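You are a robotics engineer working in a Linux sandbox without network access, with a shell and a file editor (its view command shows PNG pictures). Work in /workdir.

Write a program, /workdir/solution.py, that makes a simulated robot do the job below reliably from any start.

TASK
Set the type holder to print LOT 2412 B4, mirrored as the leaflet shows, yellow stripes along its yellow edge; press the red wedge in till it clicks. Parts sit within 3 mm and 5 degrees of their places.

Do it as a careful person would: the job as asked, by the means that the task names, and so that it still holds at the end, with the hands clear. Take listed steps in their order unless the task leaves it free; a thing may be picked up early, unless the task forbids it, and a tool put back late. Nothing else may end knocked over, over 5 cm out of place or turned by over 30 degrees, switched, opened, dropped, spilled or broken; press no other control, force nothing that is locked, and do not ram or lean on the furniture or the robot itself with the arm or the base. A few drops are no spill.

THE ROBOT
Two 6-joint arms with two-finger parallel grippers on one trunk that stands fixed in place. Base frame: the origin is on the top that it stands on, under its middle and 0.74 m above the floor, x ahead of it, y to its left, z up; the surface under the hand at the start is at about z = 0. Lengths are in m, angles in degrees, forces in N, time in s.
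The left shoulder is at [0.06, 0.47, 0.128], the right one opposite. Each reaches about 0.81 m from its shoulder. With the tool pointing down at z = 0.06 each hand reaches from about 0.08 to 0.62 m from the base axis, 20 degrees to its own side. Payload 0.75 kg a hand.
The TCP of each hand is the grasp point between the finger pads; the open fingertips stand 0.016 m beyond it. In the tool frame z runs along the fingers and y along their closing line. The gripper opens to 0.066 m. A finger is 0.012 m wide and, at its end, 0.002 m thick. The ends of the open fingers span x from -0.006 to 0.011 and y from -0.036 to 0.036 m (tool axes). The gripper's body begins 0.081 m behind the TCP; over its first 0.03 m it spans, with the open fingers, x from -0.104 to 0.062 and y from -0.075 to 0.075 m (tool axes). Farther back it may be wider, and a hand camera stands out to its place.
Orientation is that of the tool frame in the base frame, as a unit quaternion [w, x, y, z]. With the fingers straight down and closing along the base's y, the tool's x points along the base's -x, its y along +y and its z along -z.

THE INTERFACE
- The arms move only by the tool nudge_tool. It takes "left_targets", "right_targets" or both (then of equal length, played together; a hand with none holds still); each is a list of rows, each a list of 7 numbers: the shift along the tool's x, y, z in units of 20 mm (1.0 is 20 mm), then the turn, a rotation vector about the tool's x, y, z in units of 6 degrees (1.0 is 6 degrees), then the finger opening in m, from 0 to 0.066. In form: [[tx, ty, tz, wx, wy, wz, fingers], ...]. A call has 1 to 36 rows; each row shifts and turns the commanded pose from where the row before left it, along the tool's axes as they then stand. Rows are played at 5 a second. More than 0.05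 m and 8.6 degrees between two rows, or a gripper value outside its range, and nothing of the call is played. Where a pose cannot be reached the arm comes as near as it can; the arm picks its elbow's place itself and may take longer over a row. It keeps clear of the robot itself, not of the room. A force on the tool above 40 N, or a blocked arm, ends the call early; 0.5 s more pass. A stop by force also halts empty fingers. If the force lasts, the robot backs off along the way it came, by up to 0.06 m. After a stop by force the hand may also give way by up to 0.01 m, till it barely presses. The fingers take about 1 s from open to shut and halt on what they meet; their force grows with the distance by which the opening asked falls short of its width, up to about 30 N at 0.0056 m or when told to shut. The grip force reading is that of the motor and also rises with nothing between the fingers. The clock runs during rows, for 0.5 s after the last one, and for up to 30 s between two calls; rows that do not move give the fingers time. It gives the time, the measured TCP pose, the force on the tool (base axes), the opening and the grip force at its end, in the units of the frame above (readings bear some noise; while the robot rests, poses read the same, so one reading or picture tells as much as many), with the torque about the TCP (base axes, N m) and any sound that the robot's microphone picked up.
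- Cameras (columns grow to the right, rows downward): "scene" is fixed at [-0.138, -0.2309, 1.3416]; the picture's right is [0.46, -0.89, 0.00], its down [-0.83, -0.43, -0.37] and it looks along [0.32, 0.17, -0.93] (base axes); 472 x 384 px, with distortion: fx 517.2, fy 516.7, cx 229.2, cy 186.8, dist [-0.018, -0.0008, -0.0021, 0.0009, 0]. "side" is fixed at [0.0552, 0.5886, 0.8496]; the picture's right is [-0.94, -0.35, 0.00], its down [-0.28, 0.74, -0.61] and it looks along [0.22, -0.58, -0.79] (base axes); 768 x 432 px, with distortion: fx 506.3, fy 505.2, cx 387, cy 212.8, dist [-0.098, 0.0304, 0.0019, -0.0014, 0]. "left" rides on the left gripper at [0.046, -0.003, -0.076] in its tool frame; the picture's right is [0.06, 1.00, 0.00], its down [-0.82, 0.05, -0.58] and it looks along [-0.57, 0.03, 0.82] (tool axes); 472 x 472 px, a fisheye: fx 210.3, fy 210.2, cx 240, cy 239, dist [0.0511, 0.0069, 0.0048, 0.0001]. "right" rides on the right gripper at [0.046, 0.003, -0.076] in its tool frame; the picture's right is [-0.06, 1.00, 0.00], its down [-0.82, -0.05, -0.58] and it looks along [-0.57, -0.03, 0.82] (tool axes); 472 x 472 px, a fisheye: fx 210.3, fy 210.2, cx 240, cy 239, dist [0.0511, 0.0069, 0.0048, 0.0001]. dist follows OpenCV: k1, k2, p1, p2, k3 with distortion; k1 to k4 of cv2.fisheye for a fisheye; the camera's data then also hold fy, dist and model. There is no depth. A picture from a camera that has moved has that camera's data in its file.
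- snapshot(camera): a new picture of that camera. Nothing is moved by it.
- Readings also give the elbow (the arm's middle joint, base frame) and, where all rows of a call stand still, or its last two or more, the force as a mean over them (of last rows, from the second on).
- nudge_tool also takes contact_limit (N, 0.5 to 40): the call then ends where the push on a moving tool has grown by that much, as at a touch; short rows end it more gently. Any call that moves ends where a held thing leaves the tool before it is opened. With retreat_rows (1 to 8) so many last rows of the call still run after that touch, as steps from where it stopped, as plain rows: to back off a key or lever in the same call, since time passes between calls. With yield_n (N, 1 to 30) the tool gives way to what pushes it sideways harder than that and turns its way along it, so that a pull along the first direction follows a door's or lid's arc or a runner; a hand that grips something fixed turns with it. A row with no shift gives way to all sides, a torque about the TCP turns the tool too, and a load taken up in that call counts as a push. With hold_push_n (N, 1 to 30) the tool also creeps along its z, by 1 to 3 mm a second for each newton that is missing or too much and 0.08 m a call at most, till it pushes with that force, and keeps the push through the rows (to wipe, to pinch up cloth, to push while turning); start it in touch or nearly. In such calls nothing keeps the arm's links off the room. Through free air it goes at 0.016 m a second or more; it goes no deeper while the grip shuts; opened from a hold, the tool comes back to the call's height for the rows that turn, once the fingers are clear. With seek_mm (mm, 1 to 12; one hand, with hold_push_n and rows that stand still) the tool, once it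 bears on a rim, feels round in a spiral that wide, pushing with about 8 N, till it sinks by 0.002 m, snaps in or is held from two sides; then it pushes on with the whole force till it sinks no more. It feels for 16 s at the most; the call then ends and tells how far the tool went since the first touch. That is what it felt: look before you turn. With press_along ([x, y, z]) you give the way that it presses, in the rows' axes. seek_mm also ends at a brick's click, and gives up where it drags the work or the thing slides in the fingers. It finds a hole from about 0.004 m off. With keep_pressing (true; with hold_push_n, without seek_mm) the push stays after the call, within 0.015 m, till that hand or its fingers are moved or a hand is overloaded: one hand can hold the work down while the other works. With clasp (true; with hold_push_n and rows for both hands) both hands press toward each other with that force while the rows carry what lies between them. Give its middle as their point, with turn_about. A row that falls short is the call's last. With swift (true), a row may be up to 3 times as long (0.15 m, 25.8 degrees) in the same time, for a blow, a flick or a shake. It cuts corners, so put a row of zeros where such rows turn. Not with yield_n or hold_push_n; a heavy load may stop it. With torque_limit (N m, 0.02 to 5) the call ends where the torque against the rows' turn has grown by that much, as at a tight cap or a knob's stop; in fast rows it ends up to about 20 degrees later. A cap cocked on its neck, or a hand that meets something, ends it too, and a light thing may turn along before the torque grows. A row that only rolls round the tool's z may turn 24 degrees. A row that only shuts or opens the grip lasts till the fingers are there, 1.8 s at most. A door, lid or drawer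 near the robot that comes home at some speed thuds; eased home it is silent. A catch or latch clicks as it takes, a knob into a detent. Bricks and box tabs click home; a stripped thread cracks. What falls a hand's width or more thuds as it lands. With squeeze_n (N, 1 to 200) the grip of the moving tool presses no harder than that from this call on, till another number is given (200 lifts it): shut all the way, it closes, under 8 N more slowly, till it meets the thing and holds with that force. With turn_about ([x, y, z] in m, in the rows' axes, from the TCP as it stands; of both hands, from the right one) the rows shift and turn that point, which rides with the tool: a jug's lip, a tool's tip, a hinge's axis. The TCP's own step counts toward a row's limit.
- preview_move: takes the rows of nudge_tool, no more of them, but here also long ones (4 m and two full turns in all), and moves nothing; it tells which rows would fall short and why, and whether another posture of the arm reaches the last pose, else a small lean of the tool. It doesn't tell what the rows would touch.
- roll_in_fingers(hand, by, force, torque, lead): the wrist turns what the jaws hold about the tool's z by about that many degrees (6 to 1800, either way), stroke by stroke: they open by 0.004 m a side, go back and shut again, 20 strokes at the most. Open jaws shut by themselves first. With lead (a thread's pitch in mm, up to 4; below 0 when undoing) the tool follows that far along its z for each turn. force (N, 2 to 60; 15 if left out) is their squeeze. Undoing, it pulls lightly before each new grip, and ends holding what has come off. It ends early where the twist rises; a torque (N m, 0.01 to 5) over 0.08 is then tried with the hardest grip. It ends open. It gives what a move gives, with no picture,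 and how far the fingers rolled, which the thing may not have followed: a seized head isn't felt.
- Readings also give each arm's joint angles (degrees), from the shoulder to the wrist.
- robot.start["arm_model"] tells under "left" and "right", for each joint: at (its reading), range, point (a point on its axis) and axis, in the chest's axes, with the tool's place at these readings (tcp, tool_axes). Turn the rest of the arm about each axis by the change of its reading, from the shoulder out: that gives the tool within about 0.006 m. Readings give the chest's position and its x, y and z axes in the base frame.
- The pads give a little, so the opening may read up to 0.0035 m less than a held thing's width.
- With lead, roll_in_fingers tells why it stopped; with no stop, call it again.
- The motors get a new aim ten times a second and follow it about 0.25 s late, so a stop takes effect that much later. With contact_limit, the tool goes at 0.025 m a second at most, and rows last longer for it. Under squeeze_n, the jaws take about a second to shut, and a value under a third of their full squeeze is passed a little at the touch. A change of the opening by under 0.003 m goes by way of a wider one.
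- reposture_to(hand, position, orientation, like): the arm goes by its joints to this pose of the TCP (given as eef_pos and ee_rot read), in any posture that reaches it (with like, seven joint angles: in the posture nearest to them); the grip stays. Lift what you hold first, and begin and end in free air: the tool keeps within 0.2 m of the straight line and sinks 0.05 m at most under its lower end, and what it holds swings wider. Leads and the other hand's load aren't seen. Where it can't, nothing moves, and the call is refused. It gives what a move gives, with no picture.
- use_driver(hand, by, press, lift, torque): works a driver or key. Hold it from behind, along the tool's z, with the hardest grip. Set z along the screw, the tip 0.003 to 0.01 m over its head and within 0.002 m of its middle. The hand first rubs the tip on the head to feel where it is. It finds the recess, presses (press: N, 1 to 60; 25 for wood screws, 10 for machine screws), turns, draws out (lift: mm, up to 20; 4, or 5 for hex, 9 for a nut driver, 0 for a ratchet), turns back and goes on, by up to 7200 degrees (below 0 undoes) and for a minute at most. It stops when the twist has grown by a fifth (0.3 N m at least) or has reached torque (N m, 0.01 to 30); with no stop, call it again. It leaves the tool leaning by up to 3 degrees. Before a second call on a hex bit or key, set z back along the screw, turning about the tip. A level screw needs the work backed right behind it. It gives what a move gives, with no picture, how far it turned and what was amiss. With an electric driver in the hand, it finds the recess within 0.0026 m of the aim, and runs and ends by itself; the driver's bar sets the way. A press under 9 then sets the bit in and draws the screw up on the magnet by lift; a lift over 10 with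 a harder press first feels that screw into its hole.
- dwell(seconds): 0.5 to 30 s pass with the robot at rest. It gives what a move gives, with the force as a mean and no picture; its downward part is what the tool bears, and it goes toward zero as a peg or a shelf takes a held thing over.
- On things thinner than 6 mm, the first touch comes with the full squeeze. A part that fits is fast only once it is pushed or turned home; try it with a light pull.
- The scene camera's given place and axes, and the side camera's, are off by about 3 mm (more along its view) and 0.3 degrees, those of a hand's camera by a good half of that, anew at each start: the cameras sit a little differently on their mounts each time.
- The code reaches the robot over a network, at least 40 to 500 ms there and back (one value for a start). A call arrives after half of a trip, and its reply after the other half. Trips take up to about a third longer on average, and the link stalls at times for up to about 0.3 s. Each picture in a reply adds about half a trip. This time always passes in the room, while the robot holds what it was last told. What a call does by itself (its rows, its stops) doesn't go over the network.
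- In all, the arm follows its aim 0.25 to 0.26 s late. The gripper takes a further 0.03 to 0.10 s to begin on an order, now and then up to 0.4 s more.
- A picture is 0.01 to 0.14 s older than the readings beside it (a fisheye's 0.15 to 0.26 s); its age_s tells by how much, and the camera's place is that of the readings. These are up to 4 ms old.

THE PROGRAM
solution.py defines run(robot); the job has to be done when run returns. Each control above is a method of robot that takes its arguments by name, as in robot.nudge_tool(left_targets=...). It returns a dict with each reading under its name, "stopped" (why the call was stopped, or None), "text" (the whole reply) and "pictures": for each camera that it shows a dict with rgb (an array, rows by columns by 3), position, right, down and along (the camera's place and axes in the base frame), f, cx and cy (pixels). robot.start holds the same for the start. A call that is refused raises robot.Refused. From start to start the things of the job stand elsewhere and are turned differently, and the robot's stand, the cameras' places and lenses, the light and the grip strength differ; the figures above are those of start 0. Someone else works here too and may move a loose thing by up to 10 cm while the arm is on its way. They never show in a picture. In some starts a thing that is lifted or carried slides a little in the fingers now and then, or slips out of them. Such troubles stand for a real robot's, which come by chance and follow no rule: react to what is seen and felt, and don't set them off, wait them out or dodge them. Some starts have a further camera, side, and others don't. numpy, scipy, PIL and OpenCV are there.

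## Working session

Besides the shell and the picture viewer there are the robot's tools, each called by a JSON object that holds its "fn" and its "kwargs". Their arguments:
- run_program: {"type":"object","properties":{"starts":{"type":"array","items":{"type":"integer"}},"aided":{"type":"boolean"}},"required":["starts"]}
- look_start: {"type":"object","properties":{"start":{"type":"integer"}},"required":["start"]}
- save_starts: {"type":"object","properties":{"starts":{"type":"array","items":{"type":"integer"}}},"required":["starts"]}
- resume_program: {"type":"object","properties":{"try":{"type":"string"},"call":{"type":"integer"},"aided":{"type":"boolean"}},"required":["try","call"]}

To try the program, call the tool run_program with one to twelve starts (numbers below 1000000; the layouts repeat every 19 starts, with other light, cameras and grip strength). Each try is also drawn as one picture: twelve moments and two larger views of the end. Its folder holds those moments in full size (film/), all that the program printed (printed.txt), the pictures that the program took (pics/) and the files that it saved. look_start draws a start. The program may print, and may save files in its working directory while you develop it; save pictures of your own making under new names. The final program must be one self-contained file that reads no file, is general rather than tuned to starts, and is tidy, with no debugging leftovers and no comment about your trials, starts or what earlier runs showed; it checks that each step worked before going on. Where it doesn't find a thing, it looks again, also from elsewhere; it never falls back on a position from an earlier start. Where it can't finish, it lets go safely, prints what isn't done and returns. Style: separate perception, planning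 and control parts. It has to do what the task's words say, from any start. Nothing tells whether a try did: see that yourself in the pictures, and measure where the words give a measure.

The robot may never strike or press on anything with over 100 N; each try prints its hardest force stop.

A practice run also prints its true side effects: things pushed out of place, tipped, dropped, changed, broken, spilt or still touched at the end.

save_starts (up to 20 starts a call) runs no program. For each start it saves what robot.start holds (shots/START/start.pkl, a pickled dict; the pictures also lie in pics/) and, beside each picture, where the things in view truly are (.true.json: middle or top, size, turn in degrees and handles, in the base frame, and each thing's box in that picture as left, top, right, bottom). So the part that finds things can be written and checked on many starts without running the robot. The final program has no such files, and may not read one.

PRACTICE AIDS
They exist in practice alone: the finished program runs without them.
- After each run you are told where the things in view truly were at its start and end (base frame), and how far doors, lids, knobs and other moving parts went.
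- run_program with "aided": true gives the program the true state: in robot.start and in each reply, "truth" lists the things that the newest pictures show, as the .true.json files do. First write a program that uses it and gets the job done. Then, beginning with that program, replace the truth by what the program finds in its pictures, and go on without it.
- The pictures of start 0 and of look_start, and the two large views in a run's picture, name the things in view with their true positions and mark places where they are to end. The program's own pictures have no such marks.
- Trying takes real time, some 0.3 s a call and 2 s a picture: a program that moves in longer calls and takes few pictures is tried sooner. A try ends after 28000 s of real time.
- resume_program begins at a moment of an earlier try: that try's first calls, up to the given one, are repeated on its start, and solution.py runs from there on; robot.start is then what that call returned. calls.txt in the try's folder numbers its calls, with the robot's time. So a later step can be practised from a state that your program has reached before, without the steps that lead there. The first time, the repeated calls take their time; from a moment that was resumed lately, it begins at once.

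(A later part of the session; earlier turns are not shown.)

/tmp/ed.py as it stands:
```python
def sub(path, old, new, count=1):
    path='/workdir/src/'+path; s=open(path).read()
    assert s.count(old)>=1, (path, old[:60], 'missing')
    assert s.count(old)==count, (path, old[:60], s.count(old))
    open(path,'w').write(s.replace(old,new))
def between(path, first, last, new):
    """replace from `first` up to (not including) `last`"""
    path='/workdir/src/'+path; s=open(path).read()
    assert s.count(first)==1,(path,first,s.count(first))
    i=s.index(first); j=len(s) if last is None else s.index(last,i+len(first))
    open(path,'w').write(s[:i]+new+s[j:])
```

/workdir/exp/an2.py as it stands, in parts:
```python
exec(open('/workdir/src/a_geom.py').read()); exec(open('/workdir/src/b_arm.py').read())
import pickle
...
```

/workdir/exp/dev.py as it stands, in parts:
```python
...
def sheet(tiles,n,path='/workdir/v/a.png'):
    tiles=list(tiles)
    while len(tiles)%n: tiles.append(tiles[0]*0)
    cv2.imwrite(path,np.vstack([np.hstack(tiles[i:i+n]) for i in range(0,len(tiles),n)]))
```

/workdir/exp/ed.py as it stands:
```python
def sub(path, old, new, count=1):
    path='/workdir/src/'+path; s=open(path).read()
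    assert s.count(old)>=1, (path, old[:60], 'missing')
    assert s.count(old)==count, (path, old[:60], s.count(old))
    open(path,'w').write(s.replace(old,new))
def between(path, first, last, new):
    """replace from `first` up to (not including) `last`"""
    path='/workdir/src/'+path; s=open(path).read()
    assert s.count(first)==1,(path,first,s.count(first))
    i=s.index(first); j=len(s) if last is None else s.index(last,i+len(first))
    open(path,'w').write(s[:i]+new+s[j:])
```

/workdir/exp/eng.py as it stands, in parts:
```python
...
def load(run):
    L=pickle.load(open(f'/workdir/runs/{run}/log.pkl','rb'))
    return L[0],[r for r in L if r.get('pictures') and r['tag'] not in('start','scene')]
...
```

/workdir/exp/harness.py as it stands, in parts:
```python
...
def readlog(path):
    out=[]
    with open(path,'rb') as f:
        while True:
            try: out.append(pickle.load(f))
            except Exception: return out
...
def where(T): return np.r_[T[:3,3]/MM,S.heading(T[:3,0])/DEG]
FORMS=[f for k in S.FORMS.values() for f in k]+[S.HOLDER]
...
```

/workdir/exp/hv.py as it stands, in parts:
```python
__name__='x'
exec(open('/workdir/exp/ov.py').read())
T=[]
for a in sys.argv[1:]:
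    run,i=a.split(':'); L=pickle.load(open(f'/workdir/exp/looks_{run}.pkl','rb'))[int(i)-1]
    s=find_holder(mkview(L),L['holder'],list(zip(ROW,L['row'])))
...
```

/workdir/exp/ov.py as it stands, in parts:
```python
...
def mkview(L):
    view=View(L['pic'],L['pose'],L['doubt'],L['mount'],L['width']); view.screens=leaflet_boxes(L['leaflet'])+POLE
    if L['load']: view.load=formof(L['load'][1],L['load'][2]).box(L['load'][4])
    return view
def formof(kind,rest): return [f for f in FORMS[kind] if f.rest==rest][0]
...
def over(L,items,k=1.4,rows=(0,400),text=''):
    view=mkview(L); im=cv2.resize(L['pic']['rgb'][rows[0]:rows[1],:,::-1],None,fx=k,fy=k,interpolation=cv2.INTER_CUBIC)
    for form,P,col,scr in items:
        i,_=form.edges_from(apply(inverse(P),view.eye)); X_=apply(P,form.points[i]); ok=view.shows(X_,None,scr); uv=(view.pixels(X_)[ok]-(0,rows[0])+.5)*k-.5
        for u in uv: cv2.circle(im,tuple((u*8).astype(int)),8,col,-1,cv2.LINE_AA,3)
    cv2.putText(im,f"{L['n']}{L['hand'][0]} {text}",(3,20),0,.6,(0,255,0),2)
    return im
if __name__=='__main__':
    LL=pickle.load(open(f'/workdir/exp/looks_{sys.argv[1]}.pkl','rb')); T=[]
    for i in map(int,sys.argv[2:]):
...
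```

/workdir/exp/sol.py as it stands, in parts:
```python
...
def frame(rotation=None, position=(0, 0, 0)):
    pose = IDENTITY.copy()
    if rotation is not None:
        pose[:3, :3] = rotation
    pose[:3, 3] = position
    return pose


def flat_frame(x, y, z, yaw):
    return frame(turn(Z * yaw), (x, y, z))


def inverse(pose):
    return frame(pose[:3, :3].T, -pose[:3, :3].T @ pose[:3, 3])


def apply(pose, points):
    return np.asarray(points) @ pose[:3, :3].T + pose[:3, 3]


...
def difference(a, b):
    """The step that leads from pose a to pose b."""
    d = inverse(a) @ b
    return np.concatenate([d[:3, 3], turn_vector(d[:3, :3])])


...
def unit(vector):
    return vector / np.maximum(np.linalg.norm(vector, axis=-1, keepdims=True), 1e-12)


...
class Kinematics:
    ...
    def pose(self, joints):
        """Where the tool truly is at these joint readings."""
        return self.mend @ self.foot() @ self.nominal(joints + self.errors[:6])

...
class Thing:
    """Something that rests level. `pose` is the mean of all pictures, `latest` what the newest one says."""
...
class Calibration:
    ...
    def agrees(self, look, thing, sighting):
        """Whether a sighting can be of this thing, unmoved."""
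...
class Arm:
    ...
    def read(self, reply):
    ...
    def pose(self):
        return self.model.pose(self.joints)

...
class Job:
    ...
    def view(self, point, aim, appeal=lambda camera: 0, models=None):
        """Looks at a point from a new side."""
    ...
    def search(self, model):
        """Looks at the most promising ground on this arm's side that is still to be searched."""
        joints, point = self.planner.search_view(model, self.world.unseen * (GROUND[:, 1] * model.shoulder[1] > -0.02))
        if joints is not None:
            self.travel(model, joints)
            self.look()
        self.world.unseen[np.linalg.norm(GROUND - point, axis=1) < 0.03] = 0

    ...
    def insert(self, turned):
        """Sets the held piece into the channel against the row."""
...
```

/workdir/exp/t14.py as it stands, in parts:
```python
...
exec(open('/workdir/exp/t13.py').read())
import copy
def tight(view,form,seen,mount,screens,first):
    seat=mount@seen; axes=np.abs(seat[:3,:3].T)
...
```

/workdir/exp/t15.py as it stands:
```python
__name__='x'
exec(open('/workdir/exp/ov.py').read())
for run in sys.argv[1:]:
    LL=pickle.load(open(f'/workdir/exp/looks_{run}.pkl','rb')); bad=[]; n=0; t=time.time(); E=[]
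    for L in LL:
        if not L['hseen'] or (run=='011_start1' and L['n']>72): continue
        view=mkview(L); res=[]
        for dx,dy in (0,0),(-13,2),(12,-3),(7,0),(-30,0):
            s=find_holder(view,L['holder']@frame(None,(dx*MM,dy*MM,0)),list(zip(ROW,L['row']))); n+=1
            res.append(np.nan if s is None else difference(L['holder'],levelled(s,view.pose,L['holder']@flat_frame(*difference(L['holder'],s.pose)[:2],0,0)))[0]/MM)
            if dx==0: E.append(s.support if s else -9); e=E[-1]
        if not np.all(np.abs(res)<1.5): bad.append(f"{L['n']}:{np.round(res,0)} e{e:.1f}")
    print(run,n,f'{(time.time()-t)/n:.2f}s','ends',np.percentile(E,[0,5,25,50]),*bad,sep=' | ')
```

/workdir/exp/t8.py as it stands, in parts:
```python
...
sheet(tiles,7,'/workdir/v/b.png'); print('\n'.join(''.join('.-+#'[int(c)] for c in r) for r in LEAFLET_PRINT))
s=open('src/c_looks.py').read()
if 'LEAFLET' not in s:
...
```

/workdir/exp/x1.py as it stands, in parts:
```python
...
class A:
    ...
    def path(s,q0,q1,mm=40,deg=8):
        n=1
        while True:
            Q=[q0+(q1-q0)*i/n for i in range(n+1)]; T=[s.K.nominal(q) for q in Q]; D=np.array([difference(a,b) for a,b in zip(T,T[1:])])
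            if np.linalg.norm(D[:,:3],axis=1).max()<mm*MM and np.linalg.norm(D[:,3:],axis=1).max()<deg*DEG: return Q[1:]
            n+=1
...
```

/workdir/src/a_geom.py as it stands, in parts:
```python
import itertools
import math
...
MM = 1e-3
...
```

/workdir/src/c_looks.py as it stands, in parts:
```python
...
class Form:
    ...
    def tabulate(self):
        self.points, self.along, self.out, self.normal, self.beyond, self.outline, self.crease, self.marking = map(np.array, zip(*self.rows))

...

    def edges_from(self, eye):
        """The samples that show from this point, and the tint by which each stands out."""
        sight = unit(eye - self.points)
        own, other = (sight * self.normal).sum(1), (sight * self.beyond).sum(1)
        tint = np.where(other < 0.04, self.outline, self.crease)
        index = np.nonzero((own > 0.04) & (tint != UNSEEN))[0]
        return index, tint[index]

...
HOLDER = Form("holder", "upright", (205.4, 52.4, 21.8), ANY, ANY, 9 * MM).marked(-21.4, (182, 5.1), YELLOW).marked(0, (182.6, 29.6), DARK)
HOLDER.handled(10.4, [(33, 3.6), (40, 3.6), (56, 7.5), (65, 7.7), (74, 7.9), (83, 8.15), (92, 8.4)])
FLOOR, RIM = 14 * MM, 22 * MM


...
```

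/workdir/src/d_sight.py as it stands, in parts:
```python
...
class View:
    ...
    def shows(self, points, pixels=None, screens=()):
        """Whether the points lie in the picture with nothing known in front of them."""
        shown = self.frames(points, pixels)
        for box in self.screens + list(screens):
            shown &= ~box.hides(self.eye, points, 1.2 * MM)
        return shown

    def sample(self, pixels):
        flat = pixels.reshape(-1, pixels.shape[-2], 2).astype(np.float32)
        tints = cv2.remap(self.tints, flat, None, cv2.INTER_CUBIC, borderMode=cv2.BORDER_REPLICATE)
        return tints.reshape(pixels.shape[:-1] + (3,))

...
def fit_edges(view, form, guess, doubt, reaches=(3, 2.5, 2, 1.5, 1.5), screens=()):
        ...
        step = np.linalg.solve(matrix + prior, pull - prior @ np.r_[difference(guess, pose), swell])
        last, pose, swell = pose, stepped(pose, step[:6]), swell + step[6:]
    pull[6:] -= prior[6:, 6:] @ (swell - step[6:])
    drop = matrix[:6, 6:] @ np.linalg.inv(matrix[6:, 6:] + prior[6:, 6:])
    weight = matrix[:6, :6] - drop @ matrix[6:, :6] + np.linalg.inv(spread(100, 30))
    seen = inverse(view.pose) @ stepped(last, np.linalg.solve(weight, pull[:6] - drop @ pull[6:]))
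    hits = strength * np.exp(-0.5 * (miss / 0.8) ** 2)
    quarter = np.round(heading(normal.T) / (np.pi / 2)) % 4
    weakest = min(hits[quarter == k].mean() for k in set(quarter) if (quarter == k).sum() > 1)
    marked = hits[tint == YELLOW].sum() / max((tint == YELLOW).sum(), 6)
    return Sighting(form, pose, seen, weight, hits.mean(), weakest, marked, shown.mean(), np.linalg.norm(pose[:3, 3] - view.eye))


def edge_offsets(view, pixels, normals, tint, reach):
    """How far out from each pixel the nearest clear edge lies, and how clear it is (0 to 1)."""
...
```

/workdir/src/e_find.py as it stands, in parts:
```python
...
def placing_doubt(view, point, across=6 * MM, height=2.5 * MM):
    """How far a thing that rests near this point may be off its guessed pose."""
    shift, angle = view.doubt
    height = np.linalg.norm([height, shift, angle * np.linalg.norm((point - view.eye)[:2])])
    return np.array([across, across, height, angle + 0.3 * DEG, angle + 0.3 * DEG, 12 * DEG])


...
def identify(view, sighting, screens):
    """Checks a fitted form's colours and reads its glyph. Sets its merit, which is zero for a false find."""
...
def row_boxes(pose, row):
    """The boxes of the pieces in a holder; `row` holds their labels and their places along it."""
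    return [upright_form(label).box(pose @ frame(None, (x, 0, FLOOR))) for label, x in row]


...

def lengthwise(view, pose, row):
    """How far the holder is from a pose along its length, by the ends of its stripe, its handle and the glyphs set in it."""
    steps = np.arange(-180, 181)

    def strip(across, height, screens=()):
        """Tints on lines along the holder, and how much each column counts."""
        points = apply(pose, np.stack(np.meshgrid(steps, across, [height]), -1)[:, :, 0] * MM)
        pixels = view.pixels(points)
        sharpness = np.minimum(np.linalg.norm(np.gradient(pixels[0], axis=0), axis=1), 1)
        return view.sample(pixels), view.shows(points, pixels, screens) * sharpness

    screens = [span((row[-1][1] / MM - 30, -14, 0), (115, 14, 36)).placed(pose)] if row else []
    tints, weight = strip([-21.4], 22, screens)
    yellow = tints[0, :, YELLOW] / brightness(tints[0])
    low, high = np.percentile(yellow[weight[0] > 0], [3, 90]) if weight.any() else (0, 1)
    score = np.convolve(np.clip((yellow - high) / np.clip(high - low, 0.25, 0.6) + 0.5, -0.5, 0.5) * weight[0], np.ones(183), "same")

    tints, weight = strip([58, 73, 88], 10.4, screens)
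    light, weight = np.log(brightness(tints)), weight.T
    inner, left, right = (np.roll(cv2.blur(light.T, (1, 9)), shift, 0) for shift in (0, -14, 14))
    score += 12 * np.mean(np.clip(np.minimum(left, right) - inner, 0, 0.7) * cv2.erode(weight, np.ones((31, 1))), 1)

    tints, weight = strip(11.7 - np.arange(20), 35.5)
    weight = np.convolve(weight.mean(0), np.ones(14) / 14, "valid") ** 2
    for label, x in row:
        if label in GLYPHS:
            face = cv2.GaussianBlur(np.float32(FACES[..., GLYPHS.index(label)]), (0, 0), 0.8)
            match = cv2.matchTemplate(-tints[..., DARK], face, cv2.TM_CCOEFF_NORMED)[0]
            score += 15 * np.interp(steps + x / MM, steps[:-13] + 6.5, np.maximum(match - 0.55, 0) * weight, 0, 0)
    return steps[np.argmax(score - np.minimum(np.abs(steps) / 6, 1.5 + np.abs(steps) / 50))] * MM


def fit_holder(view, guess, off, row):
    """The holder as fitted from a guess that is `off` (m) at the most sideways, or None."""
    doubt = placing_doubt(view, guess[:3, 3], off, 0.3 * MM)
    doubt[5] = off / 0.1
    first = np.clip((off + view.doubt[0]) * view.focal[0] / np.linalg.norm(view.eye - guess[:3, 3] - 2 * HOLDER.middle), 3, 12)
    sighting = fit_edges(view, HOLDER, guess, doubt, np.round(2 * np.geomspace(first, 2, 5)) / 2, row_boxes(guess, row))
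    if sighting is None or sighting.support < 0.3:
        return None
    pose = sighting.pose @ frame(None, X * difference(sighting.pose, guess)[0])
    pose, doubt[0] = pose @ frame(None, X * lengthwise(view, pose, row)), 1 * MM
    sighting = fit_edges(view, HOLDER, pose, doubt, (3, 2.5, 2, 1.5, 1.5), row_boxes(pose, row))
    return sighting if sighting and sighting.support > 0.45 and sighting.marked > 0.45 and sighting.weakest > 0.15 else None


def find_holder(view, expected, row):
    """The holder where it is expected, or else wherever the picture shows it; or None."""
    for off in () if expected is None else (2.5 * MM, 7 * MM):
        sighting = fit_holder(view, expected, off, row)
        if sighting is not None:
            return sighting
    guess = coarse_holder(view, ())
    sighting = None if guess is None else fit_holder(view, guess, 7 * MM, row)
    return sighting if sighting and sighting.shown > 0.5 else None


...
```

```bash
cd /workdir && cat > exp/t16.py <<'EOF'
__name__='x'
exec(open('/workdir/exp/ov.py').read())
import inspect
src=open('/workdir/src/e_find.py').read(); i=src.index('def lengthwise('); src=src[i:src.index('def fit_holder(')]
src=src.replace('\n    tints, weight = strip([58','\n    A=score.copy()\n    tints, weight = strip([58').replace('\n    tints, weight = strip(11.7','\n    B=score.copy()\n    tints, weight = strip(11.7').replace('    return steps[np.arg','    k=180+np.array([-12,-6,-3,0,3,6,12])\n    for c in A,B-A,score-B: print("    ",steps[c.argmax()],(c[k]-c[180]).round(1),end="")\n    print()\n    return steps[np.arg')
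exec(src)
_f=fit_edges
def fit_edges(view,form,guess,*a):
    s=_f(view,form,guess,*a); print('  fit',s and (difference(L['holder'],s.pose)/np.repeat([MM,DEG],3)).round(1),s and np.round([s.support,s.marked,s.weakest,s.shown],2)); return s
for a in sys.argv[1:]:
    run,i=a.split(':'); L=pickle.load(open(f'/workdir/exp/looks_{run}.pkl','rb'))[int(i)-1]; print(a)
    fit_holder(mkview(L),L['holder'],2.5*MM,list(zip(ROW,L['row'])))
EOF
python3 exp/t16.py 011_start0:29 011_start0:8 011_start0:55 011_start0:92 011_start0:10 011_start3:36 011_start3:18 011_start5:21 011_start5:28 011_start1:17
```

```text
011_start0:29
  fit [-0.   0.3 -0.4  1.3  0.3  0. ] [0.71 0.84 0.64 0.45]
     -20 [0. 0. 0. 0. 0. 0. 0.]     4 [-3.3 -3.3 -2.2  0.   0.7 -0.3 -3.3]     15 [0.  0.  0.  0.  0.5 0.  0. ]
  fit [ 3.   0.6 -0.4  2.1  0.3  0. ] [0.58 0.84 0.   0.46]
011_start0:8
  fit [-0.2 -0.1  0.1 -0.9 -0.1  0.1] [0.61 0.71 0.02 0.61]
     2 [-3.7 -1.9 -0.9  0.   0.  -0.6 -2.3]     -151 [0. 0. 0. 0. 0. 0. 0.]     -180 [0. 0. 0. 0. 0. 0. 0.]
  fit [-0.3  0.   0.3 -1.2 -0.1  0.1] [0.61 0.72 0.   0.61]
011_start0:55
  fit [-0.  -0.2  0.4 -0.4  0.3 -0.2] [0.54 0.8  0.44 0.67]
     1 [-5.5 -2.9 -1.4  0.  -0.3 -1.7 -4.4]     -2 [-4.   0.1  1.6  0.  -3.  -4.  -4. ]     -67 [-0. -0. -0.  0. -0. -0. -0.]
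  fit [-0.8 -0.5  0.1 -1.5  0.1 -0.1] [0.6  0.76 0.   0.67]
011_start0:92
  fit [-0.2  0.1  0.5  0.2  0.1  0. ] [0.66 0.75 0.55 0.53]
     1 [-5.9 -2.2 -0.9  0.  -0.4 -2.  -5.2]     -180 [0. 0. 0. 0. 0. 0. 0.]     -1 [-3.4 -2.9 -1.1  0.  -3.4 -3.4 -3.4]
  fit [-1.  -0.1 -0.4  0.3 -0.  -0.1] [0.54 0.8  0.14 0.53]
011_start0:10
  fit [-0.1 -0.1 -0.1  0.4  0.2 -0.1] [0.55 0.71 0.44 0.59]
     -1 [-1.6 -0.5 -0.1  0.  -0.3 -0.9 -2.1]     -10 [4.4 3.8 1.1 0.  0.  0.  0. ]     -180 [0. 0. 0. 0. 0. 0. 0.]
  fit [-7.3  0.8  1.1 -0.7 -0.7  0.7] [0.55 0.7  0.47 0.56]
011_start3:36
  fit [ 0.3  0.1 -0.7  0.5  0.1 -0. ] [0.61 0.81 0.59 0.53]
     -45 [ 0.   0.   0.   0.  -0.5 -2.  -5. ]     1 [-4.7 -4.5 -2.1  0.  -0.1 -2.2 -4.7]     3 [-0.4 -0.4 -0.4  0.   5.5  0.1 -0.4]
  fit [ 4.5 -0.  -0.1  0.1  0.1  0. ] [0.56 0.78 0.19 0.53]
011_start3:18
  fit [ 0.  -0.5 -0.8  0.3 -0.2  0.1] [0.52 0.71 0.36 0.95]
     -48 [-0.8 -1.1 -0.6  0.  -1.6 -3.9 -8.6]     -5 [ 4.4  7.3  4.7  0.  -0.2 -0.2 -0.2]     -180 [0. 0. 0. 0. 0. 0. 0.]
  fit [-5.1 -0.3 -0.3 -0.3 -0.8  0.6] [0.53 0.76 0.07 0.94]
011_start5:21
  fit [ 1.  -1.2 -1.2  0.4  0.1 -0.2] [0.6  0.59 0.57 0.33]
     -160 [-2.8 -1.7 -0.7  0.  -0.3 -1.3 -3.4]     -5 [1.1 1.4 1.3 0.  0.  0.  0. ]     -180 [0. 0. 0. 0. 0. 0. 0.]
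  fit [-89.   -0.9  -0.9   0.3   0.2  -0.2] [0.13 0.09 0.09 0.52]
011_start5:28
  fit [ 0.6  1.4  0.7  0.4  0.2 -0.3] [0.55 0.66 0.53 0.49]
     61 [-3.2 -1.6 -0.7  0.   0.2 -0.2 -1.3]     16 [0.  0.  0.  0.  0.  0.  0.9]     -180 [0. 0. 0. 0. 0. 0. 0.]
  fit [59.9  1.7  0.8  0.4 -0.  -0.1] [0.28 0.27 0.26 0.66]
011_start1:17
  fit [ 0.2  0.4  0.6  1.   0.2 -0. ] [0.62 0.8  0.44 0.9 ]
     1 [-7.5 -3.  -1.   0.  -0.6 -2.9 -7.6]     -4 [ 3.5  7.8  6.8  0.  -0.2 -0.2 -0.2]     -180 [0. 0. 0. 0. 0. 0. 0.]
  fit [-4.1  0.   0.9 -0.4 -0.4  0.2] [0.59 0.81 0.52 0.9 ]
```

```bash
cd /workdir && cat > /tmp/e6.py <<'EOF'
import sys; sys.path.insert(0,'/workdir/exp')
from ed import *
between('e_find.py','def lengthwise(','def find_holder(','''def lengthwise(view, pose, row):
    """How far the holder is from a pose along its length, by its ends, its handle and the glyphs set in it."""
    shifts, score = np.arange(-60, 61) * MM, []
    for shift in shifts:
        there = pose @ frame(None, X * shift)
        index, tint = HOLDER.edges_from(apply(inverse(there), view.eye))
        index, tint = (values[np.abs(HOLDER.along[index, 0]) < 0.5] for values in (index, tint))
        points = apply(there, HOLDER.points[index] + 1e-4 * np.stack([0 * HOLDER.out[index], HOLDER.along[index], HOLDER.out[index]]))
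        pixels, along, out = view.pixels(points)
        normals = unit(along - pixels)[:, ::-1] * (1, -1)
        normals *= np.sign((normals * (out - pixels)).sum(1))[:, None]
        miss, strength = edge_offsets(view, pixels, normals, tint, 2)
        shown = view.shows(points[0], pixels, row_boxes(there, row[:1] + row[-1:]))
        score.append((shown * np.where(tint == YELLOW, 2, 1) * (strength * np.exp(-0.5 * (miss / 1.3) ** 2) - 0.25)).sum())
    steps = np.arange(-160, 161)
    points = apply(pose, np.stack(np.meshgrid(steps, 11.7 - np.arange(20), [35.5]), -1)[:, :, 0] * MM)
    light = -view.sample(view.pixels(points))[..., DARK]
    shown = np.convolve(view.shows(points).mean(0), np.ones(14) / 14, "valid") > 0.8
    for label, x in row:
        if label in GLYPHS:
            face = cv2.GaussianBlur(np.float32(FACES[..., GLYPHS.index(label)]), (0, 0), 0.8)
            match = cv2.matchTemplate(light, face, cv2.TM_CCOEFF_NORMED)[0]
            score += 10 * np.interp((shifts + x) / MM, steps[:-13] + 6.5, np.maximum(match - 0.6, 0) * shown, 0, 0)
    return shifts[np.argmax(score - np.minimum(np.abs(shifts) / (5 * MM), 1.5 + np.abs(shifts) / 0.04))]


def fit_holder(view, guess, off, row):
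    """The holder as fitted from a guess that is `off` (m) at the most sideways, or None."""
    doubt = placing_doubt(view, guess[:3, 3], off, 0.3 * MM)
    doubt[5] = off / 0.1
    first = np.clip((off + view.doubt[0]) * view.focal[0] / np.linalg.norm(view.eye - guess[:3, 3] - 2 * HOLDER.middle), 3, 12)
    reaches = np.round(2 * np.geomspace(first, 1.5, 7)) / 2
    sighting = fit_edges(view, HOLDER, guess, doubt, reaches, row_boxes(guess, row))
    if sighting is None or sighting.support < 0.3:
        return None
    shift = lengthwise(view, sighting.pose, row)
    if abs(shift) > 3.5 * MM:
        step = difference(guess, sighting.pose)
        guess = guess @ flat_frame(step[0] + shift, step[1], 0, step[5])
        sighting = fit_edges(view, HOLDER, guess, doubt, reaches[2:], row_boxes(guess, row))
    return sighting if sighting and sighting.support > 0.45 and sighting.marked > 0.45 and sighting.weakest > 0.15 else None


''')
sub('d_sight.py','if (quarter == k).sum() > 1)','if (quarter == k).sum() > max(1, len(hits) / 14))')
EOF
python3 /tmp/e6.py; (python3 exp/t15.py 011_start1 011_start0 & python3 exp/t15.py 011_start3 011_start5; wait)
```

```text
011_start1 | 230 | 0.12s | ends | [0.55 0.59 0.63 0.66] | 4:[1. 2. 2. 2. 1.] e0.7 | 12:[-6. -6. -6. -6. -6.] e0.6 | 14:[-12. -12. -12. -12. -12.] e0.6 | 15:[0. 0. 0. 4. 0.] e0.6 | 17:[0. 0. 0. 3. 0.] e0.6 | 29:[50. 50. 50. 50. -3.] e0.6 | 60:[8. 8. 8. 8. 8.] e0.7 | 61:[9. 9. 9. 8. 9.] e0.7 | 69:[-13. -13. -13. -13. -13.] e0.8 | 70:[-13. -13. -13. -13. -13.] e0.7 | 71:[-14. -13. -14. -14. -13.] e0.7 | 72:[-13. -13. -14. -14. -14.] e0.7
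011_start0 | 360 | 0.11s | ends | [0.49 0.54 0.64 0.69] | 10:[ 0.  0.  0.  1. -7.] e0.5 | 14:[ 0.  0.  0.  1. nan] e0.6 | 15:[ 0. -1.  2.  1. -1.] e0.6 | 17:[-0.  5. -0. -0. -0.] e0.6 | 55:[ 0. -0.  0.  4.  0.] e0.5 | 58:[ 0.  0.  0.  0. nan] e0.6 | 89:[ 0.  0. nan  0. -0.] e0.6 | 91:[-0.  0.  0.  2.  0.] e0.7
011_start3 | 175 | 0.15s | ends | [0.49 0.55 0.6  0.66] | 2:[5. 6. 6. 6. 5.] e0.6 | 18:[-0. -9. -1. -6. -8.] e0.5 | 26:[ 0. nan 17.  0. nan] e0.6 | 38:[-0. -6.  5.  3. -1.] e0.7 | 44:[ 6. 10. 12.  6.  7.] e0.7 | 49:[8. 8. 8. 8. 8.] e0.6
011_start5 | 450 | 0.10s | ends | [0.5  0.53 0.62 0.66] | 5:[-1. -8. -1. -1. -1.] e0.7 | 15:[1. 0. 0. 7. 0.] e0.5 | 21:[ 0.  0.  0.  1. nan] e0.6 | 27:[-1. -1. -1.  2. -0.] e0.6 | 28:[-1. -0. -0.  4. -0.] e0.6 | 36:[ 0. -0. -0.  0.  4.] e0.7 | 84:[  0.  -0.  -0.   0. -31.] e0.6 | 116:[-5. nan -5. -5. -5.] e0.6
```

```bash
cd /workdir && cat > exp/t16.py <<'EOF'
__name__='x'
exec(open('/workdir/exp/ov.py').read())
_l=lengthwise
def lengthwise(*a):
    r=_l(*a); print('  shift',r/MM); return r
_f=fit_edges
def fit_edges(view,form,guess,*a):
    s=_f(view,form,guess,*a); print('  fit',s and (difference(L['holder'],s.pose)/np.repeat([MM,DEG],3)).round(1),s and np.round([s.support,s.marked,s.weakest,s.shown],2),end=''); return s
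for a in sys.argv[1:]:
    run,i,dx,dy=a.split(':'); L=pickle.load(open(f'/workdir/exp/looks_{run}.pkl','rb'))[int(i)-1]; print('\n',a,np.round(np.array(L['doubt'])/(MM,DEG),2))
    find_holder(mkview(L),L['holder']@frame(None,(int(dx)*MM,int(dy)*MM,0)),list(zip(ROW,L['row'])))
EOF
python3 exp/t16.py 011_start3:38:-13:2 011_start3:38:12:-3 011_start3:26:12:-3 011_start3:26:-13:2 011_start0:89:12:-3 011_start0:55:7:0 011_start3:18:-13:2 011_start5:84:-30:0
```

```text
 011_start3:38:-13:2 [0.68 0.17]
  fit [-8.4  0.3 -1.7 -0.   0.1  0.2] [0.6  0.7  0.48 0.48]  shift 1.0

 011_start3:38:12:-3 [0.68 0.17]
  fit [ 8.4 -0.7  1.2 -0.7 -0.7 -0. ] [0.66 0.74 0.54 0.44]  shift -2.0

 011_start3:26:12:-3 [0.55 0.16]
  fit [12.  -0.4 -0.2 -0.  -0.   0.2] [0.49 0.59 0.45 0.29]  shift 4.0
  fit [16.8  0.3  0.2  0.  -0.  -0. ] [0.49 0.68 0.44 0.29]
 011_start3:26:-13:2 [0.55 0.16]
  fit [-11.    0.7   0.4   0.3  -0.1   0. ] [0.44 0.53 0.19 0.23]  shift 0.0
  fit [-10.8  -0.1   0.    0.2  -0.1   0.3] [0.43 0.52 0.2  0.23]  shift 0.0
  fit [32.4  0.1  0.1  0.1 -0.1  0.2] [0.43 0.64 0.08 0.35]  shift -33.0
  fit [ 0.  -0.  -0.   0.1  0.   0. ] [0.57 0.7  0.53 0.24]
 011_start0:89:12:-3 [0.51 0.17]
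  fit [10.2 -1.3  1.1 -0.6  0.9  0.9] [0.39 0.7  0.01 0.54]  shift -1.0
  fit [ 8.8 -0.5  0.5 -0.4  0.3  0.5] [0.48 0.68 0.   0.54]  shift -4.0
  fit [ 3.3 -0.2  0.5  0.   0.9  0.8] [0.49 0.76 0.01 0.53]  fit [ -36.4  -44.5    0.5    0.7    0.1 -179.6] [0.24 0.77 0.09 0.22]
 011_start0:55:7:0 [0.47 0.16]
  fit [ 3.3  0.5  1.4 -1.1  0.6 -0.3] [0.61 0.74 0.16 0.7 ]  shift -3.0

 011_start3:18:-13:2 [0.9  0.28]
  fit [-8.9  0.5  0.6 -0.2 -1.1  0.8] [0.55 0.75 0.2  0.89]  shift 2.0

 011_start5:84:-30:0 [0.44 0.14]
  fit [-30.3   0.2   1.4   0.1   0.8  -0. ] [0.46 0.58 0.22 0.73]  shift -1.0
```

```bash
cd /workdir && cat > /tmp/e7.py <<'EOF'
import sys; sys.path.insert(0,'/workdir/exp')
from ed import *
sub('c_looks.py','''    def edges_from(''','''    def only_along(self, axis):
        """The form with none but the edges that run along an axis."""
        form = copy.copy(self)
        form.rows = [row for row in self.rows if abs(row[1] @ axis) > 0.5]
        form.tabulate()
        return form

    def edges_from(''')
sub('a_geom.py','import itertools','import copy\nimport itertools')
sub('c_looks.py','''(92, 8.4)])
''','''(92, 8.4)])
HOLDER_SIDES, HOLDER_ENDS = HOLDER.only_along(X), HOLDER.only_along(Y)
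''')
between('e_find.py','        index, tint = HOLDER.edges_from(apply(inverse(there)','        pixels, along, out','''        index, tint = ends.edges_from(apply(inverse(there), view.eye))
        points = apply(there, ends.points[index] + 1e-4 * np.stack([0 * ends.out[index], ends.along[index], ends.out[index]]))
''')
sub('e_find.py','shifts, score = np.arange(-60, 61) * MM, []','ends, shifts, score = HOLDER_ENDS, np.arange(-60, 61) * MM, []')
between('e_find.py','    reaches = np.round(2 * np.geomspace(first, 1.5, 7))','    return sighting if sighting and sighting.support > 0.45','''    sides = fit_edges(view, HOLDER_SIDES, guess, doubt, np.round(2 * np.geomspace(first, 1.5, 6)) / 2, row_boxes(guess, row))
    if sides is None or sides.support < 0.3:
        return None
    guess = sides.pose @ frame(None, X * lengthwise(view, sides.pose, row))
    sighting = fit_edges(view, HOLDER, guess, doubt, (min(first, 4), 3, 2, 1.5, 1.5), row_boxes(guess, row))
''')
EOF
python3 /tmp/e7.py; (python3 exp/t15.py 011_start1 011_start0 & python3 exp/t15.py 011_start3 011_start5; wait)
```

```text
011_start1 | 230 | 0.11s | ends | [0.52 0.59 0.63 0.66] | 4:[2. 2. 1. 2. 2.] e0.7 | 12:[-6. -6. -6. -6. -6.] e0.6 | 14:[-12. -12. -12. -12. -12.] e0.6 | 29:[50. -2. 50. 50. -2.] e0.6 | 60:[8. 8. 8. 8. 8.] e0.7 | 61:[9. 9. 9. 9. 9.] e0.7 | 69:[-13. -13. -13. -13. -13.] e0.8 | 70:[-13. -13. -13. -13. -13.] e0.7 | 71:[-13. -13. -14. -13. -13.] e0.7 | 72:[-14. -13. -14. -14. -14.] e0.7
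011_start0 | 360 | 0.08s | ends | [0.49 0.54 0.64 0.69] | 14:[ 0.  0.  0.  0. nan] e0.6 | 17:[-0.  2. -0. -0. -0.] e0.6
011_start3 | 175 | 0.13s | ends | [0.5  0.55 0.6  0.66] | 2:[6. 6. 6. 6. 6.] e0.6 | 18:[-1. -8. -1. -6. -7.] e0.5 | 26:[  0. -11.  17.  17.  nan] e0.6 | 44:[7. 6. 5. 7. 6.] e0.7 | 49:[8. 8. 8. 8. 8.] e0.6
011_start5 | 450 | 0.08s | ends | [0.51 0.53 0.63 0.65] | 5:[-1. -2. -1. -1. -1.] e0.7 | 15:[1. 3. 1. 0. 1.] e0.5 | 116:[-5. -5. -5. -5. -5.] e0.6 | 146:[-0. -8. -0. -0. -0.] e0.8
```

```bash
cd /workdir && cat > /tmp/e8.py <<'EOF'
import sys; sys.path.insert(0,'/workdir/exp')
from ed import *
between('g_world.py','''        if self.holder is None or not self.calibration.agrees(look, self.holder''','''        return [(self.holder, sighting)]''','''        if self.holder is None or not self.calibration.agrees(look, self.holder, sighting):
            self.holder = Thing.at(sighting, 0, 0.05 * MM)
            self.holder.misses = 3
        whole = view.shows(apply(sighting.pose, HOLDER.points)).mean() > 0.7
        self.holder.misses, self.holder.view = 0 if whole else max(self.holder.misses - 1, 0), view
''')
EOF
python3 /tmp/e8.py; cat > exp/sm.py <<'EOF'
# one-paragraph summary of traces
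import sys,re,glob
for pat in sys.argv[1:]:
  for run in sorted(glob.glob(f'/workdir/runs/{pat}*')):
    out=[]; looks=0; errs=[]; fmax=0
    for l in open(run+'/trace.txt'):
        m=re.match(r'\[(\d+) (\d+)s\] (.*)',l.rstrip())
        if not m: continue
        n,t,b=m.groups()
        if b.startswith('look#'):
            looks+=1; k=b.split()[0][5:]
            if 'SLIDE' in b: out.append(f'SLIDE#{k}'+re.search(r'err(\[.*?\]) tilt (\S+)',b).expand(r'\1\2'))
            if 'H-missed' in b: out.append(f'Hmiss#{k}')
            if 'UNSEEN' in b: out.append(f'unseen#{k}')
            e=re.search(r' err\[(.*?)\]',b)
            if e: errs.append([float(x) for x in e.group(1).split()])
        elif b.startswith('surveyed'): out.append(f'survey {looks}'+re.search(r'missing (\[.*?\])',b).group(1)); looks=0
        elif b.startswith('pick'):
            w=b.split(); out.append(f"({looks}) {n}:{w[1]}{'L' if 'left' in b else 'R'}{re.search(r'lean (\d+)',b).group(1)}"+('' if 'slot' in b else '>put')); looks=0
        elif b.startswith('PRINT'): out.append(f'<{n} {b[6:]}>')
        elif b.startswith('TEXT'): out.append(f'<{n} {b[:70]}>') if 'snap' not in b else out.append('snap')
        elif b.lstrip().startswith('row') and 'X' in b.split()[1]: out.append('row:'+b.split()[1])
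        f=re.search(r' F \[(.*?)\]',b)
        if f: fmax=max(fmax,sum(float(x)**2 for x in f.group(1).split())**.5)
    import numpy as np
    print(run.split('/')[-1],' '.join(out),f'Fmax {fmax:.0f}',*([np.percentile(errs,[5,50,95],0).T.round(1).tolist()] if errs else []),'\n')
EOF
python3 exp/sm.py 011_start0 011_start3 011_start5; grep -A28 "pick wedge" runs/011_start3/trace.txt | tail -19 | cut -c1-150
```

```text
011_start0 Hmiss#18 survey 19[] (0) 40:LR24 (6) 63:OL12 (9) 105:TL12 (6) 128:spaceL12 (6) 151:2R0 (6) 175:4L12>put (4) 194:4L0 (6) 217:1L0 (6) 240:2L0 (7) 266:spaceL0 (6) 289:BL0 (6) 314:4R0 (6) 338:wedgeR0 snap <368 Done: the row is set and the wedge has clicked.> <368 end real 874s cpu 99s pics 100> Fmax 11 [[-0.7, 0.1, 1.1], [-0.5, -0.2, 1.3], [-2.4, -1.7, -0.7]] 

011_start3 survey 19[] (0) 42:LL0 (6) 67:OL0 (6) 90:TL12 (6) 113:spaceL0 (6) 136:2R12>put (5) 158:2L12 Hmiss#50 (7) 184:4R24 (6) 209:1L12 (6) 233:2R12 (8) 262:spaceL24 Hmiss#77 (3) 270:spaceL24 (6) 293:BL24 (6) 316:4R0 (6) 340:wedgeR0 snap <374 Done: the row is set and the wedge has clicked.> <374 end real 808s cpu 95s pics 103> Fmax 13 [[-1.1, 0.1, 0.8], [-0.5, 0.2, 1.0], [-2.4, -1.2, -0.5]] 

011_start5 survey 26['T'] (0) 54:LR0 (6) 77:OL0 (7) 103:None:downL34>put (5) 122:None:downL34>put (2) 128:None:downL34>put (5) 147:None:sideL34>put (4) 160:None:downL34>put (2) 166:None:downL34>put (2) 172:None:sideL34>put (3) 182:None:sideL34>put (5) 201:None:downL34>put (6) 222:None:sideL34>put (3) 231:None:sideL34>put (4) 250:TL0 (6) 273:spaceL0 (7) 298:2R12 (6) 322:4R12 (6) 345:1L0 (6) 369:2R24 SLIDE#116[-5.0 -0.0 -1.2]0/0 (7) 396:spaceL0 (6) 419:BL0 (6) 442:4R24 (6) 466:wedgeR0>put (4) 483:wedgeL0 snap <514 Done: the row is set and the wedge has clicked.> <514 end real 1118s cpu 154s pics 147> Fmax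 13 [[-1.8, -0.6, 0.3], [-0.6, 0.0, 0.7], [-2.8, -1.1, 0.0]] 

[351 668s] look#99 look_a r [409 -77 82] d=0.4/0.18  H[409.7 17.9 -0.0 89.3] load seat[4.1 -0.2 29.5] p0 inH[-91.3 -0.1 52.5 -0.2] err[-1.1 1.0 -2.1] 
[351 668s]    row ??????+++++ [-0.3 -0.7 -0.2 -2.2 -1.3 -0.9 -1.5 -1.2 -4.9 -5.6 -5.7]
[352 671s]    glide insert z=71.5 err(tool) [-0.7 0.2 2.1 0.1 -0.1 -0.1] F [-1.6 -2.0 0.0] w 26.6
[353 672s]    glide insert z=62.5 err(tool) [0.4 0.7 -2.1 0.2 -0.2 -0.1] F [0.6 0.1 1.1] w 26.6
[354 674s]    glide insert z=55.5 err(tool) [-0.5 -0.0 2.4 0.0 0.1 0.4] F [-0.3 0.1 0.7] w 26.6
[355 675s]    glide insert z=55.5 err(tool) [-0.2 0.2 -3.0 -0.1 -0.1 -0.0] F [-3.5 -4.4 -0.3] w 26.6
[356 675s] look#100 look_a r [409 -73 59] d=0.4/0.18  H[409.5 18.1 -0.1 89.4] load seat[4.1 -0.3 29.5] p0 inH[-87.1 -0.3 29.2 -0.2] err[-1.1 0.7 -2.4]
[356 675s]    row ??????+++++ [-0.3 -0.7 -0.2 -2.2 -1.3 -0.9 -1.5 -1.7 -4.9 -5.6 -5.2]
[357 678s]    glide insert z=52.9 err(tool) [-0.0 -0.7 -1.2 0.2 -0.2 -0.0] F [-1.1 -0.4 0.6] w 26.6
[358 680s]    glide insert z=47.4 err(tool) [0.6 -0.1 -2.7 0.1 -0.1 -0.0] F [0.8 0.6 0.8] w 26.6
[359 680s] look#101 look_a r [409 -72 50] d=0.4/0.18  H[409.6 18.1 -0.1 89.4] load seat[4.1 -0.2 29.4] p0 inH[-86.0 0.0 20.5 0.0] err[-1.0 1.0 -2.1] t
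[359 680s]    row ??????+++++ [-0.3 -0.7 -0.2 -2.2 -1.3 -0.9 -2.0 -1.7 -4.9 -4.6 -4.2]
[360 682s]    glide insert z=47.4 err(tool) [1.7 1.2 -2.3 -0.2 0.5 -0.0] F [-3.8 -4.5 -1.1] w 26.6
[361 683s]    glide insert z=47.4 err(tool) [0.0 0.2 -2.2 -0.1 -0.0 -0.2] F [-1.4 -0.7 -0.3] w 26.6
[362 685s]    glide insert z=47.4 err(tool) [1.9 0.7 -1.8 -0.4 0.2 -0.1] F [-2.2 -2.5 0.9] w 26.6
[363 687s]    glide insert z=47.4 err(tool) [0.6 -1.1 -1.9 0.0 -0.0 -0.0] F [-1.3 -1.9 2.1] w 26.6
[364 689s]    glide insert z=47.4 err(tool) [0.0 0.1 -0.4 0.3 0.1 -0.0] F [5.1 5.4 -0.3] w 26.6
[365 690s]    glide insert z=44.2 err(tool) [1.3 -0.1 -2.4 -0.1 0.2 0.0] F [0.4 0.5 3.4] w 26.6
[366 691s]    bear [0.2 0.2 -3.7] F [1.8 2.1 3.7] [408.7 -70.3 44.3]
```

```bash
cd /workdir && cat > /tmp/q.py <<'EOF'
__name__='x'
exec(open('/workdir/exp/ov.py').read())
for run in '011_start0','011_start1','011_start3','011_start5':
    A=[];B=[];C=[]
    LL=pickle.load(open(f'/workdir/exp/looks_{run}.pkl','rb'))
    for L,N in zip(LL,LL[1:]):
        if L['load']:
            f=formof(*L['load'][1:3]); c=apply(L['pose']@L['load'][4],f.middle+(.8*MM if f.kind=='type' and f.rest=='upright' else .2*MM)*Z)
            tp=[t for t in L['truth'] if label(t) and np.linalg.norm(np.array(t['centre'])-c)<.025 and t['centre'][2]>.04]
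            if tp: (A if abs(apply(inverse(L['holder']),c)[1])<.02 else B).append((c[2]-tp[0]['centre'][2])/MM)
        elif N['load']:
            for l,k,r,P,s in L['pieces']:
                tp=[t for t in L['truth'] if label(t)==l and np.linalg.norm(np.array(t['centre'])-P[:3,3])<.03]
                if s and tp and l==N['load'][0]: C.append(f"{l}{(P[2,3]-tp[0]['foot_top_z'][0])/MM:.1f}")
    print(run,'holder',np.mean(A).round(1),'table',np.round(B,1),'level err at pick',*C)
EOF
python3 /tmp/q.py; grep -h "glide put_down" runs/011_start[035]/trace.txt | cut -c1-110 | awk 'NR%3==0' | head; awk '/^\[103 /{p=1} /^\[250 /{p=0} p' runs/011_start5/trace.txt | grep -v "glide\|== adv" | sed 's/ d=[0-9./]*//' | cut -c1-150 | head -50
```

```text
011_start0 holder -1.7 table [-1.1] level err at pick L0.2 O0.4 T0.4 space-0.3 2-1.6 4-0.7 40.7 1-0.3 2-0.3 space-0.8 B-0.3 4-0.9 wedge-0.3
011_start1 holder -2.3 table [ 1.  -3.  -1.4 -1.2] level err at pick L-0.7 L0.7 O1.1 T-1.5 space-0.5 2-0.0 41.7 11.0 1-0.3 22.7 20.7 space-1.0
011_start3 holder -1.7 table [-3.5] level err at pick L1.7 O0.1 T-0.9 space-1.9 2-2.1
011_start5 holder -1.2 table [ 0.3 -0.7  0.5 -0.4 -0.9 -1.4] level err at pick L0.9 O-0.5 T-0.6 space-0.9 21.3 21.6 40.7 1-0.6 20.5 space0.6 B-0.4 40.1 wedge1.3 wedge-0.0
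[191 437s]    glide put_down z=25.0 err(tool) [-0.7 0.2 -0.0 -0.3 0.4 0.1] F [0.0 -0.4 1.6] w 26.9
[155 307s]    glide put_down z=25.9 err(tool) [0.3 -0.2 0.7 0.4 0.4 -0.2] F [0.2 1.2 2.0] w 14.8
[117 268s]    glide put_down z=18.4 err(tool) [1.1 0.1 -2.5 0.0 -0.1 0.1] F [1.7 1.8 12.8] w 26.9
[142 317s]    glide put_down z=19.9 err(tool) [1.3 0.8 0.4 -0.3 0.2 0.4] F [0.2 1.0 2.9] w 26.9
[196 429s]    glide put_down z=22.3 err(tool) [-1.5 0.9 -0.7 -0.2 -0.2 -0.1] F [-3.8 5.2 10.5] w 26.9
[215 465s]    glide put_down z=18.3 err(tool) [-0.2 0.0 -0.7 0.2 0.2 0.1] F [-1.4 0.4 3.4] w 26.9
[247 541s]    glide put_down z=20.7 err(tool) [0.1 -0.4 -1.2 0.1 0.3 -0.1] F [-0.6 -0.1 2.7] w 26.9
[480 937s]    glide put_down z=29.0 err(tool) [-0.7 0.9 -0.5 -0.2 -0.1 -0.0] F [-0.1 -2.6 0.3] w 26.9
[103 236s] look#39 view l [167 287 92] space,None:down
[103 236s] pick None:down [207.2 311.4 1.1 26.5] left lean 34 open 42 cost 5.0 -> [170.5 260.0 7.2 180.0] tilt 68
[106 246s] look#40 as_pla l [209 314 50] None:down
[110 251s] look#41 as_pla l [213 315 20] None:down
[111 254s]    fingers 0 -> 26.9
[111 254s] forget None:down [210.3 313.2 -4.4 27.3]
[114 262s] look#42 look_a l [192 261 83] B,space load seat[10.8 0.2 22.2] p-34
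[118 268s]    fingers 37 -> 36.8
[120 271s] look#43 put_do l [191 260 85] B,space,None:down
[122 276s] look#44 view l [189 241 92] 7,None:down
[122 276s] pick None:down [188.2 259.9 0.6 0.1] left lean 34 open 42 cost 5.0 -> [175.3 211.8 7.2 -120.0] tilt 68
[125 284s] look#45 as_pla l [191 259 49] 
[125 284s] forget None:down [188.2 259.9 0.6 0.1]
[128 288s] look#46 search l [154 261 162] 8,B,space,space,None:down
[128 288s] pick None:down [187.9 260.0 2.1 0.9] left lean 34 open 42 cost 5.0 -> [175.3 211.8 7.2 -120.0] tilt 68
[131 295s] look#47 as_pla l [192 260 50] None:down
[135 300s] look#48 as_pla l [193 260 25] None:down
[136 302s]    fingers 0 -> 26.9
[136 302s] forget None:down [188.0 260.0 0.7 0.1]
[139 311s] look#49 look_a l [186 230 84] B,space,space H[333.9 41.7 0.0 -177.3] load seat[9.6 0.1 23.2] p-34 inH[150.3 -177.7 70.4 57.4]
[143 318s]    fingers 37 -> 36.8
[145 320s] look#50 put_do l [185 229 87] B,space,space,None:side H[334.0 41.8 0.0 -177.5]
[147 328s] look#51 view l [197 284 75] 7,8,None:side
[147 328s] pick None:side [181.4 224.6 1.0 -120.9] left lean 34 open 42 cost 3.7 -> [187.7 200.0 10.0 0.0] tilt 79
[151 335s] look#52 as_pla l [177 217 43] 7,8,None:side
[155 340s] forget None:side [181.0 223.1 -0.3 -120.0]
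[155 340s] look#53 as_pla l [176 215 16] 8
[158 346s] look#54 search l [202 179 161] 7,8,space,space,None:side H[333.9 41.7 0.0 -177.3]
[160 352s] look#55 view l [156 179 85] space,space,None:down H[334.4 41.7 0.0 -177.4]
[160 352s] pick None:down [179.4 220.7 1.1 59.2] left lean 34 open 42 cost 4.1 -> [190.0 200.0 7.7 0.0] tilt 79
[163 358s] look#56 as_pla l [184 229 45] space,space,None:side
[166 368s] look#57 view l [215 258 87] 8,space,space,None:down H[334.2 41.7 0.0 -177.3]
[166 368s] pick None:down [182.6 225.5 1.4 60.7] left lean 34 open 42 cost 4.1 -> [190.0 200.0 7.7 0.0] tilt 79
[169 379s] look#58 as_pla l [188 235 46] space,space,None:side
[172 384s] look#59 view l [183 173 83] space,None:side
[172 384s] pick None:side [180.8 223.1 -0.1 59.6] left lean 34 open 42 cost 4.3 -> [187.7 200.0 10.0 0.0] tilt 79
[175 390s] look#60 as_pla l [185 231 42] space,space,None:side
[179 395s] forget None:side [180.8 223.8 -0.0 59.6]
[179 395s] look#61 as_pla l [185 233 16] space,space
[182 402s] look#62 search l [171 249 165] 7,8,space,space,None:side H[334.0 41.6 -0.0 -177.3]
[182 402s] pick None:side [181.2 224.0 1.2 58.5] left lean 34 open 42 cost 3.6 -> [187.7 200.0 10.0 0.0] tilt 79
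[185 410s] look#63 as_pla l [187 232 45] space,space,None:side
[189 415s] look#64 as_pla l [185 232 19] space,space,None:side
[190 418s]    fingers 0 -> 26.9
[190 418s] forget None:side [180.9 223.7 0.6 59.6]
[193 424s] look#65 look_a l [173 199 84] space H[334.4 41.3 -0.0 -177.0] load seat[-1.8 0.2 20.7] p34 inH[136.5 -165.4 71.0 176.2]
[197 430s]    fingers 37 -> 36.8
[199 433s] look#66 put_do l [172 201 84] 7,8,space H[334.3 41.5 -0.0 -177.5]
[201 438s] look#67 search l [156 160 158] 8,B,space,space,None:down H[334.2 41.8 0.0 -177.4]
[201 438s] pick None:down [177.3 200.5 1.7 0.3] left lean 34 open 42 cost 4.1 -> [190.0 180.0 7.7 0.0] tilt 79
```

```bash
cd /workdir && cat > exp/t17.py <<'EOF'
__name__='x'
exec(open('/workdir/exp/ov.py').read())
LL=pickle.load(open(f'/workdir/exp/looks_{sys.argv[1]}.pkl','rb')); T=[]
for i in map(int,sys.argv[2:]):
    L=LL[i-1]; view=mkview(L); old=[p for p in LL[i-2]['pieces']+L['pieces'] if p[0] is None]
    l,k,r,P,_=old[0]; tr=min((t for t in L['truth'] if label(t)),key=lambda t:np.linalg.norm(np.array(t['centre'])-P[:3,3]))
    msg=f"{i} was {r} true z{tr['centre'][2]} tilt {tr['tilt']}"; items=[]
    for f in FORMS['type'][1:2]+FORMS['type'][3:]:
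        s=fit_edges(view,f,P,placing_doubt(view,P[:3,3]))
        if s: identify(view,s,()); msg+=f" | {f.rest} s{s.support:.2f} w{s.weakest:.2f} sh{s.shown:.2f} m{s.merit:.2f} z{s.pose[2,3]/MM:.1f}"; items.append((f,s.pose,(0,255,0) if f.rest=='side' else (255,0,255),()))
    print(msg); im=over(L,items,4,(0,472)); c=(view.pixels(apply(P,[0,0,.01]))*4).astype(int).clip(190,1690); im=im[c[1]-170:c[1]+170,c[0]-190:c[0]+190].copy(); cv2.putText(im,str(i),(3,20),0,.6,(0,255,0),2); T.append(im)
sheet(T,4)
EOF
python3 exp/t17.py 011_start5 39 41 45 47 52 53 55 61; python3 - <<'EOF'
import sys; sys.path.insert(0,'/workdir/exp')
from harness import readlog
import numpy as np
for run in '011_start0','011_start3':
    L=readlog(f'/workdir/runs/{run}/log.pkl'); last=None; out=[]
    for n,k,r in L:
        if n=='nudge_tool':
            h=list(k)[0].split('_')[0]
            if last and r[h+'_width']<.03<last[h+'_width'] and k[h+'_targets'][-1][-1]==0: out.append((r[h+'_eef_pos'][2]-last[h+'_eef_pos'][2])*1000)
            last=r
    print(np.round(out,1))
EOF
```

```text
39 was side true z0.008 tilt 90 | side s0.51 w0.04 sh1.00 m0.00 z5.3 | down s0.36 w0.11 sh1.00 m0.00 z4.8
41 was down true z0.008 tilt 90 | side s0.52 w0.09 sh1.00 m0.00 z-1.7 | down s0.67 w0.52 sh1.00 m0.67 z-4.6
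45 was down true z0.011 tilt 180 | side s0.41 w0.00 sh1.00 m0.00 z0.8 | down s0.73 w0.16 sh1.00 m0.00 z0.8
47 was down true z0.011 tilt 180 | side s0.57 w0.24 sh1.00 m0.00 z3.1 | down s0.75 w0.23 sh1.00 m0.75 z1.2
52 was side true z0.008 tilt 90 | side s0.84 w0.80 sh1.00 m0.84 z1.1 | down s0.45 w0.10 sh1.00 m0.00 z-2.0
53 was side true z0.008 tilt 90 | side s0.68 w0.07 sh1.00 m0.00 z-0.0 | down s0.35 w0.07 sh1.00 m0.00 z-0.1
55 was side true z0.008 tilt 90 | side s0.74 w0.47 sh1.00 m0.74 z1.9 | down s0.83 w0.72 sh1.00 m0.83 z1.3
61 was side true z0.008 tilt 90 | side s0.48 w0.02 sh1.00 m0.00 z0.5 | down s0.28 w0.07 sh1.00 m0.00 z0.4
[-0.9 -0.5 -0.9 -1.4 -1.3 -0.9 -1.2 -1.1 -1.0 -1.3 -1.3 -1.7 -1.4]
[-0.9 -1.3 -1.8 -0.8 -0.4 -0.7 -0.4 -0.3 -1.1 -0.5 -0.9 -1.5]
```

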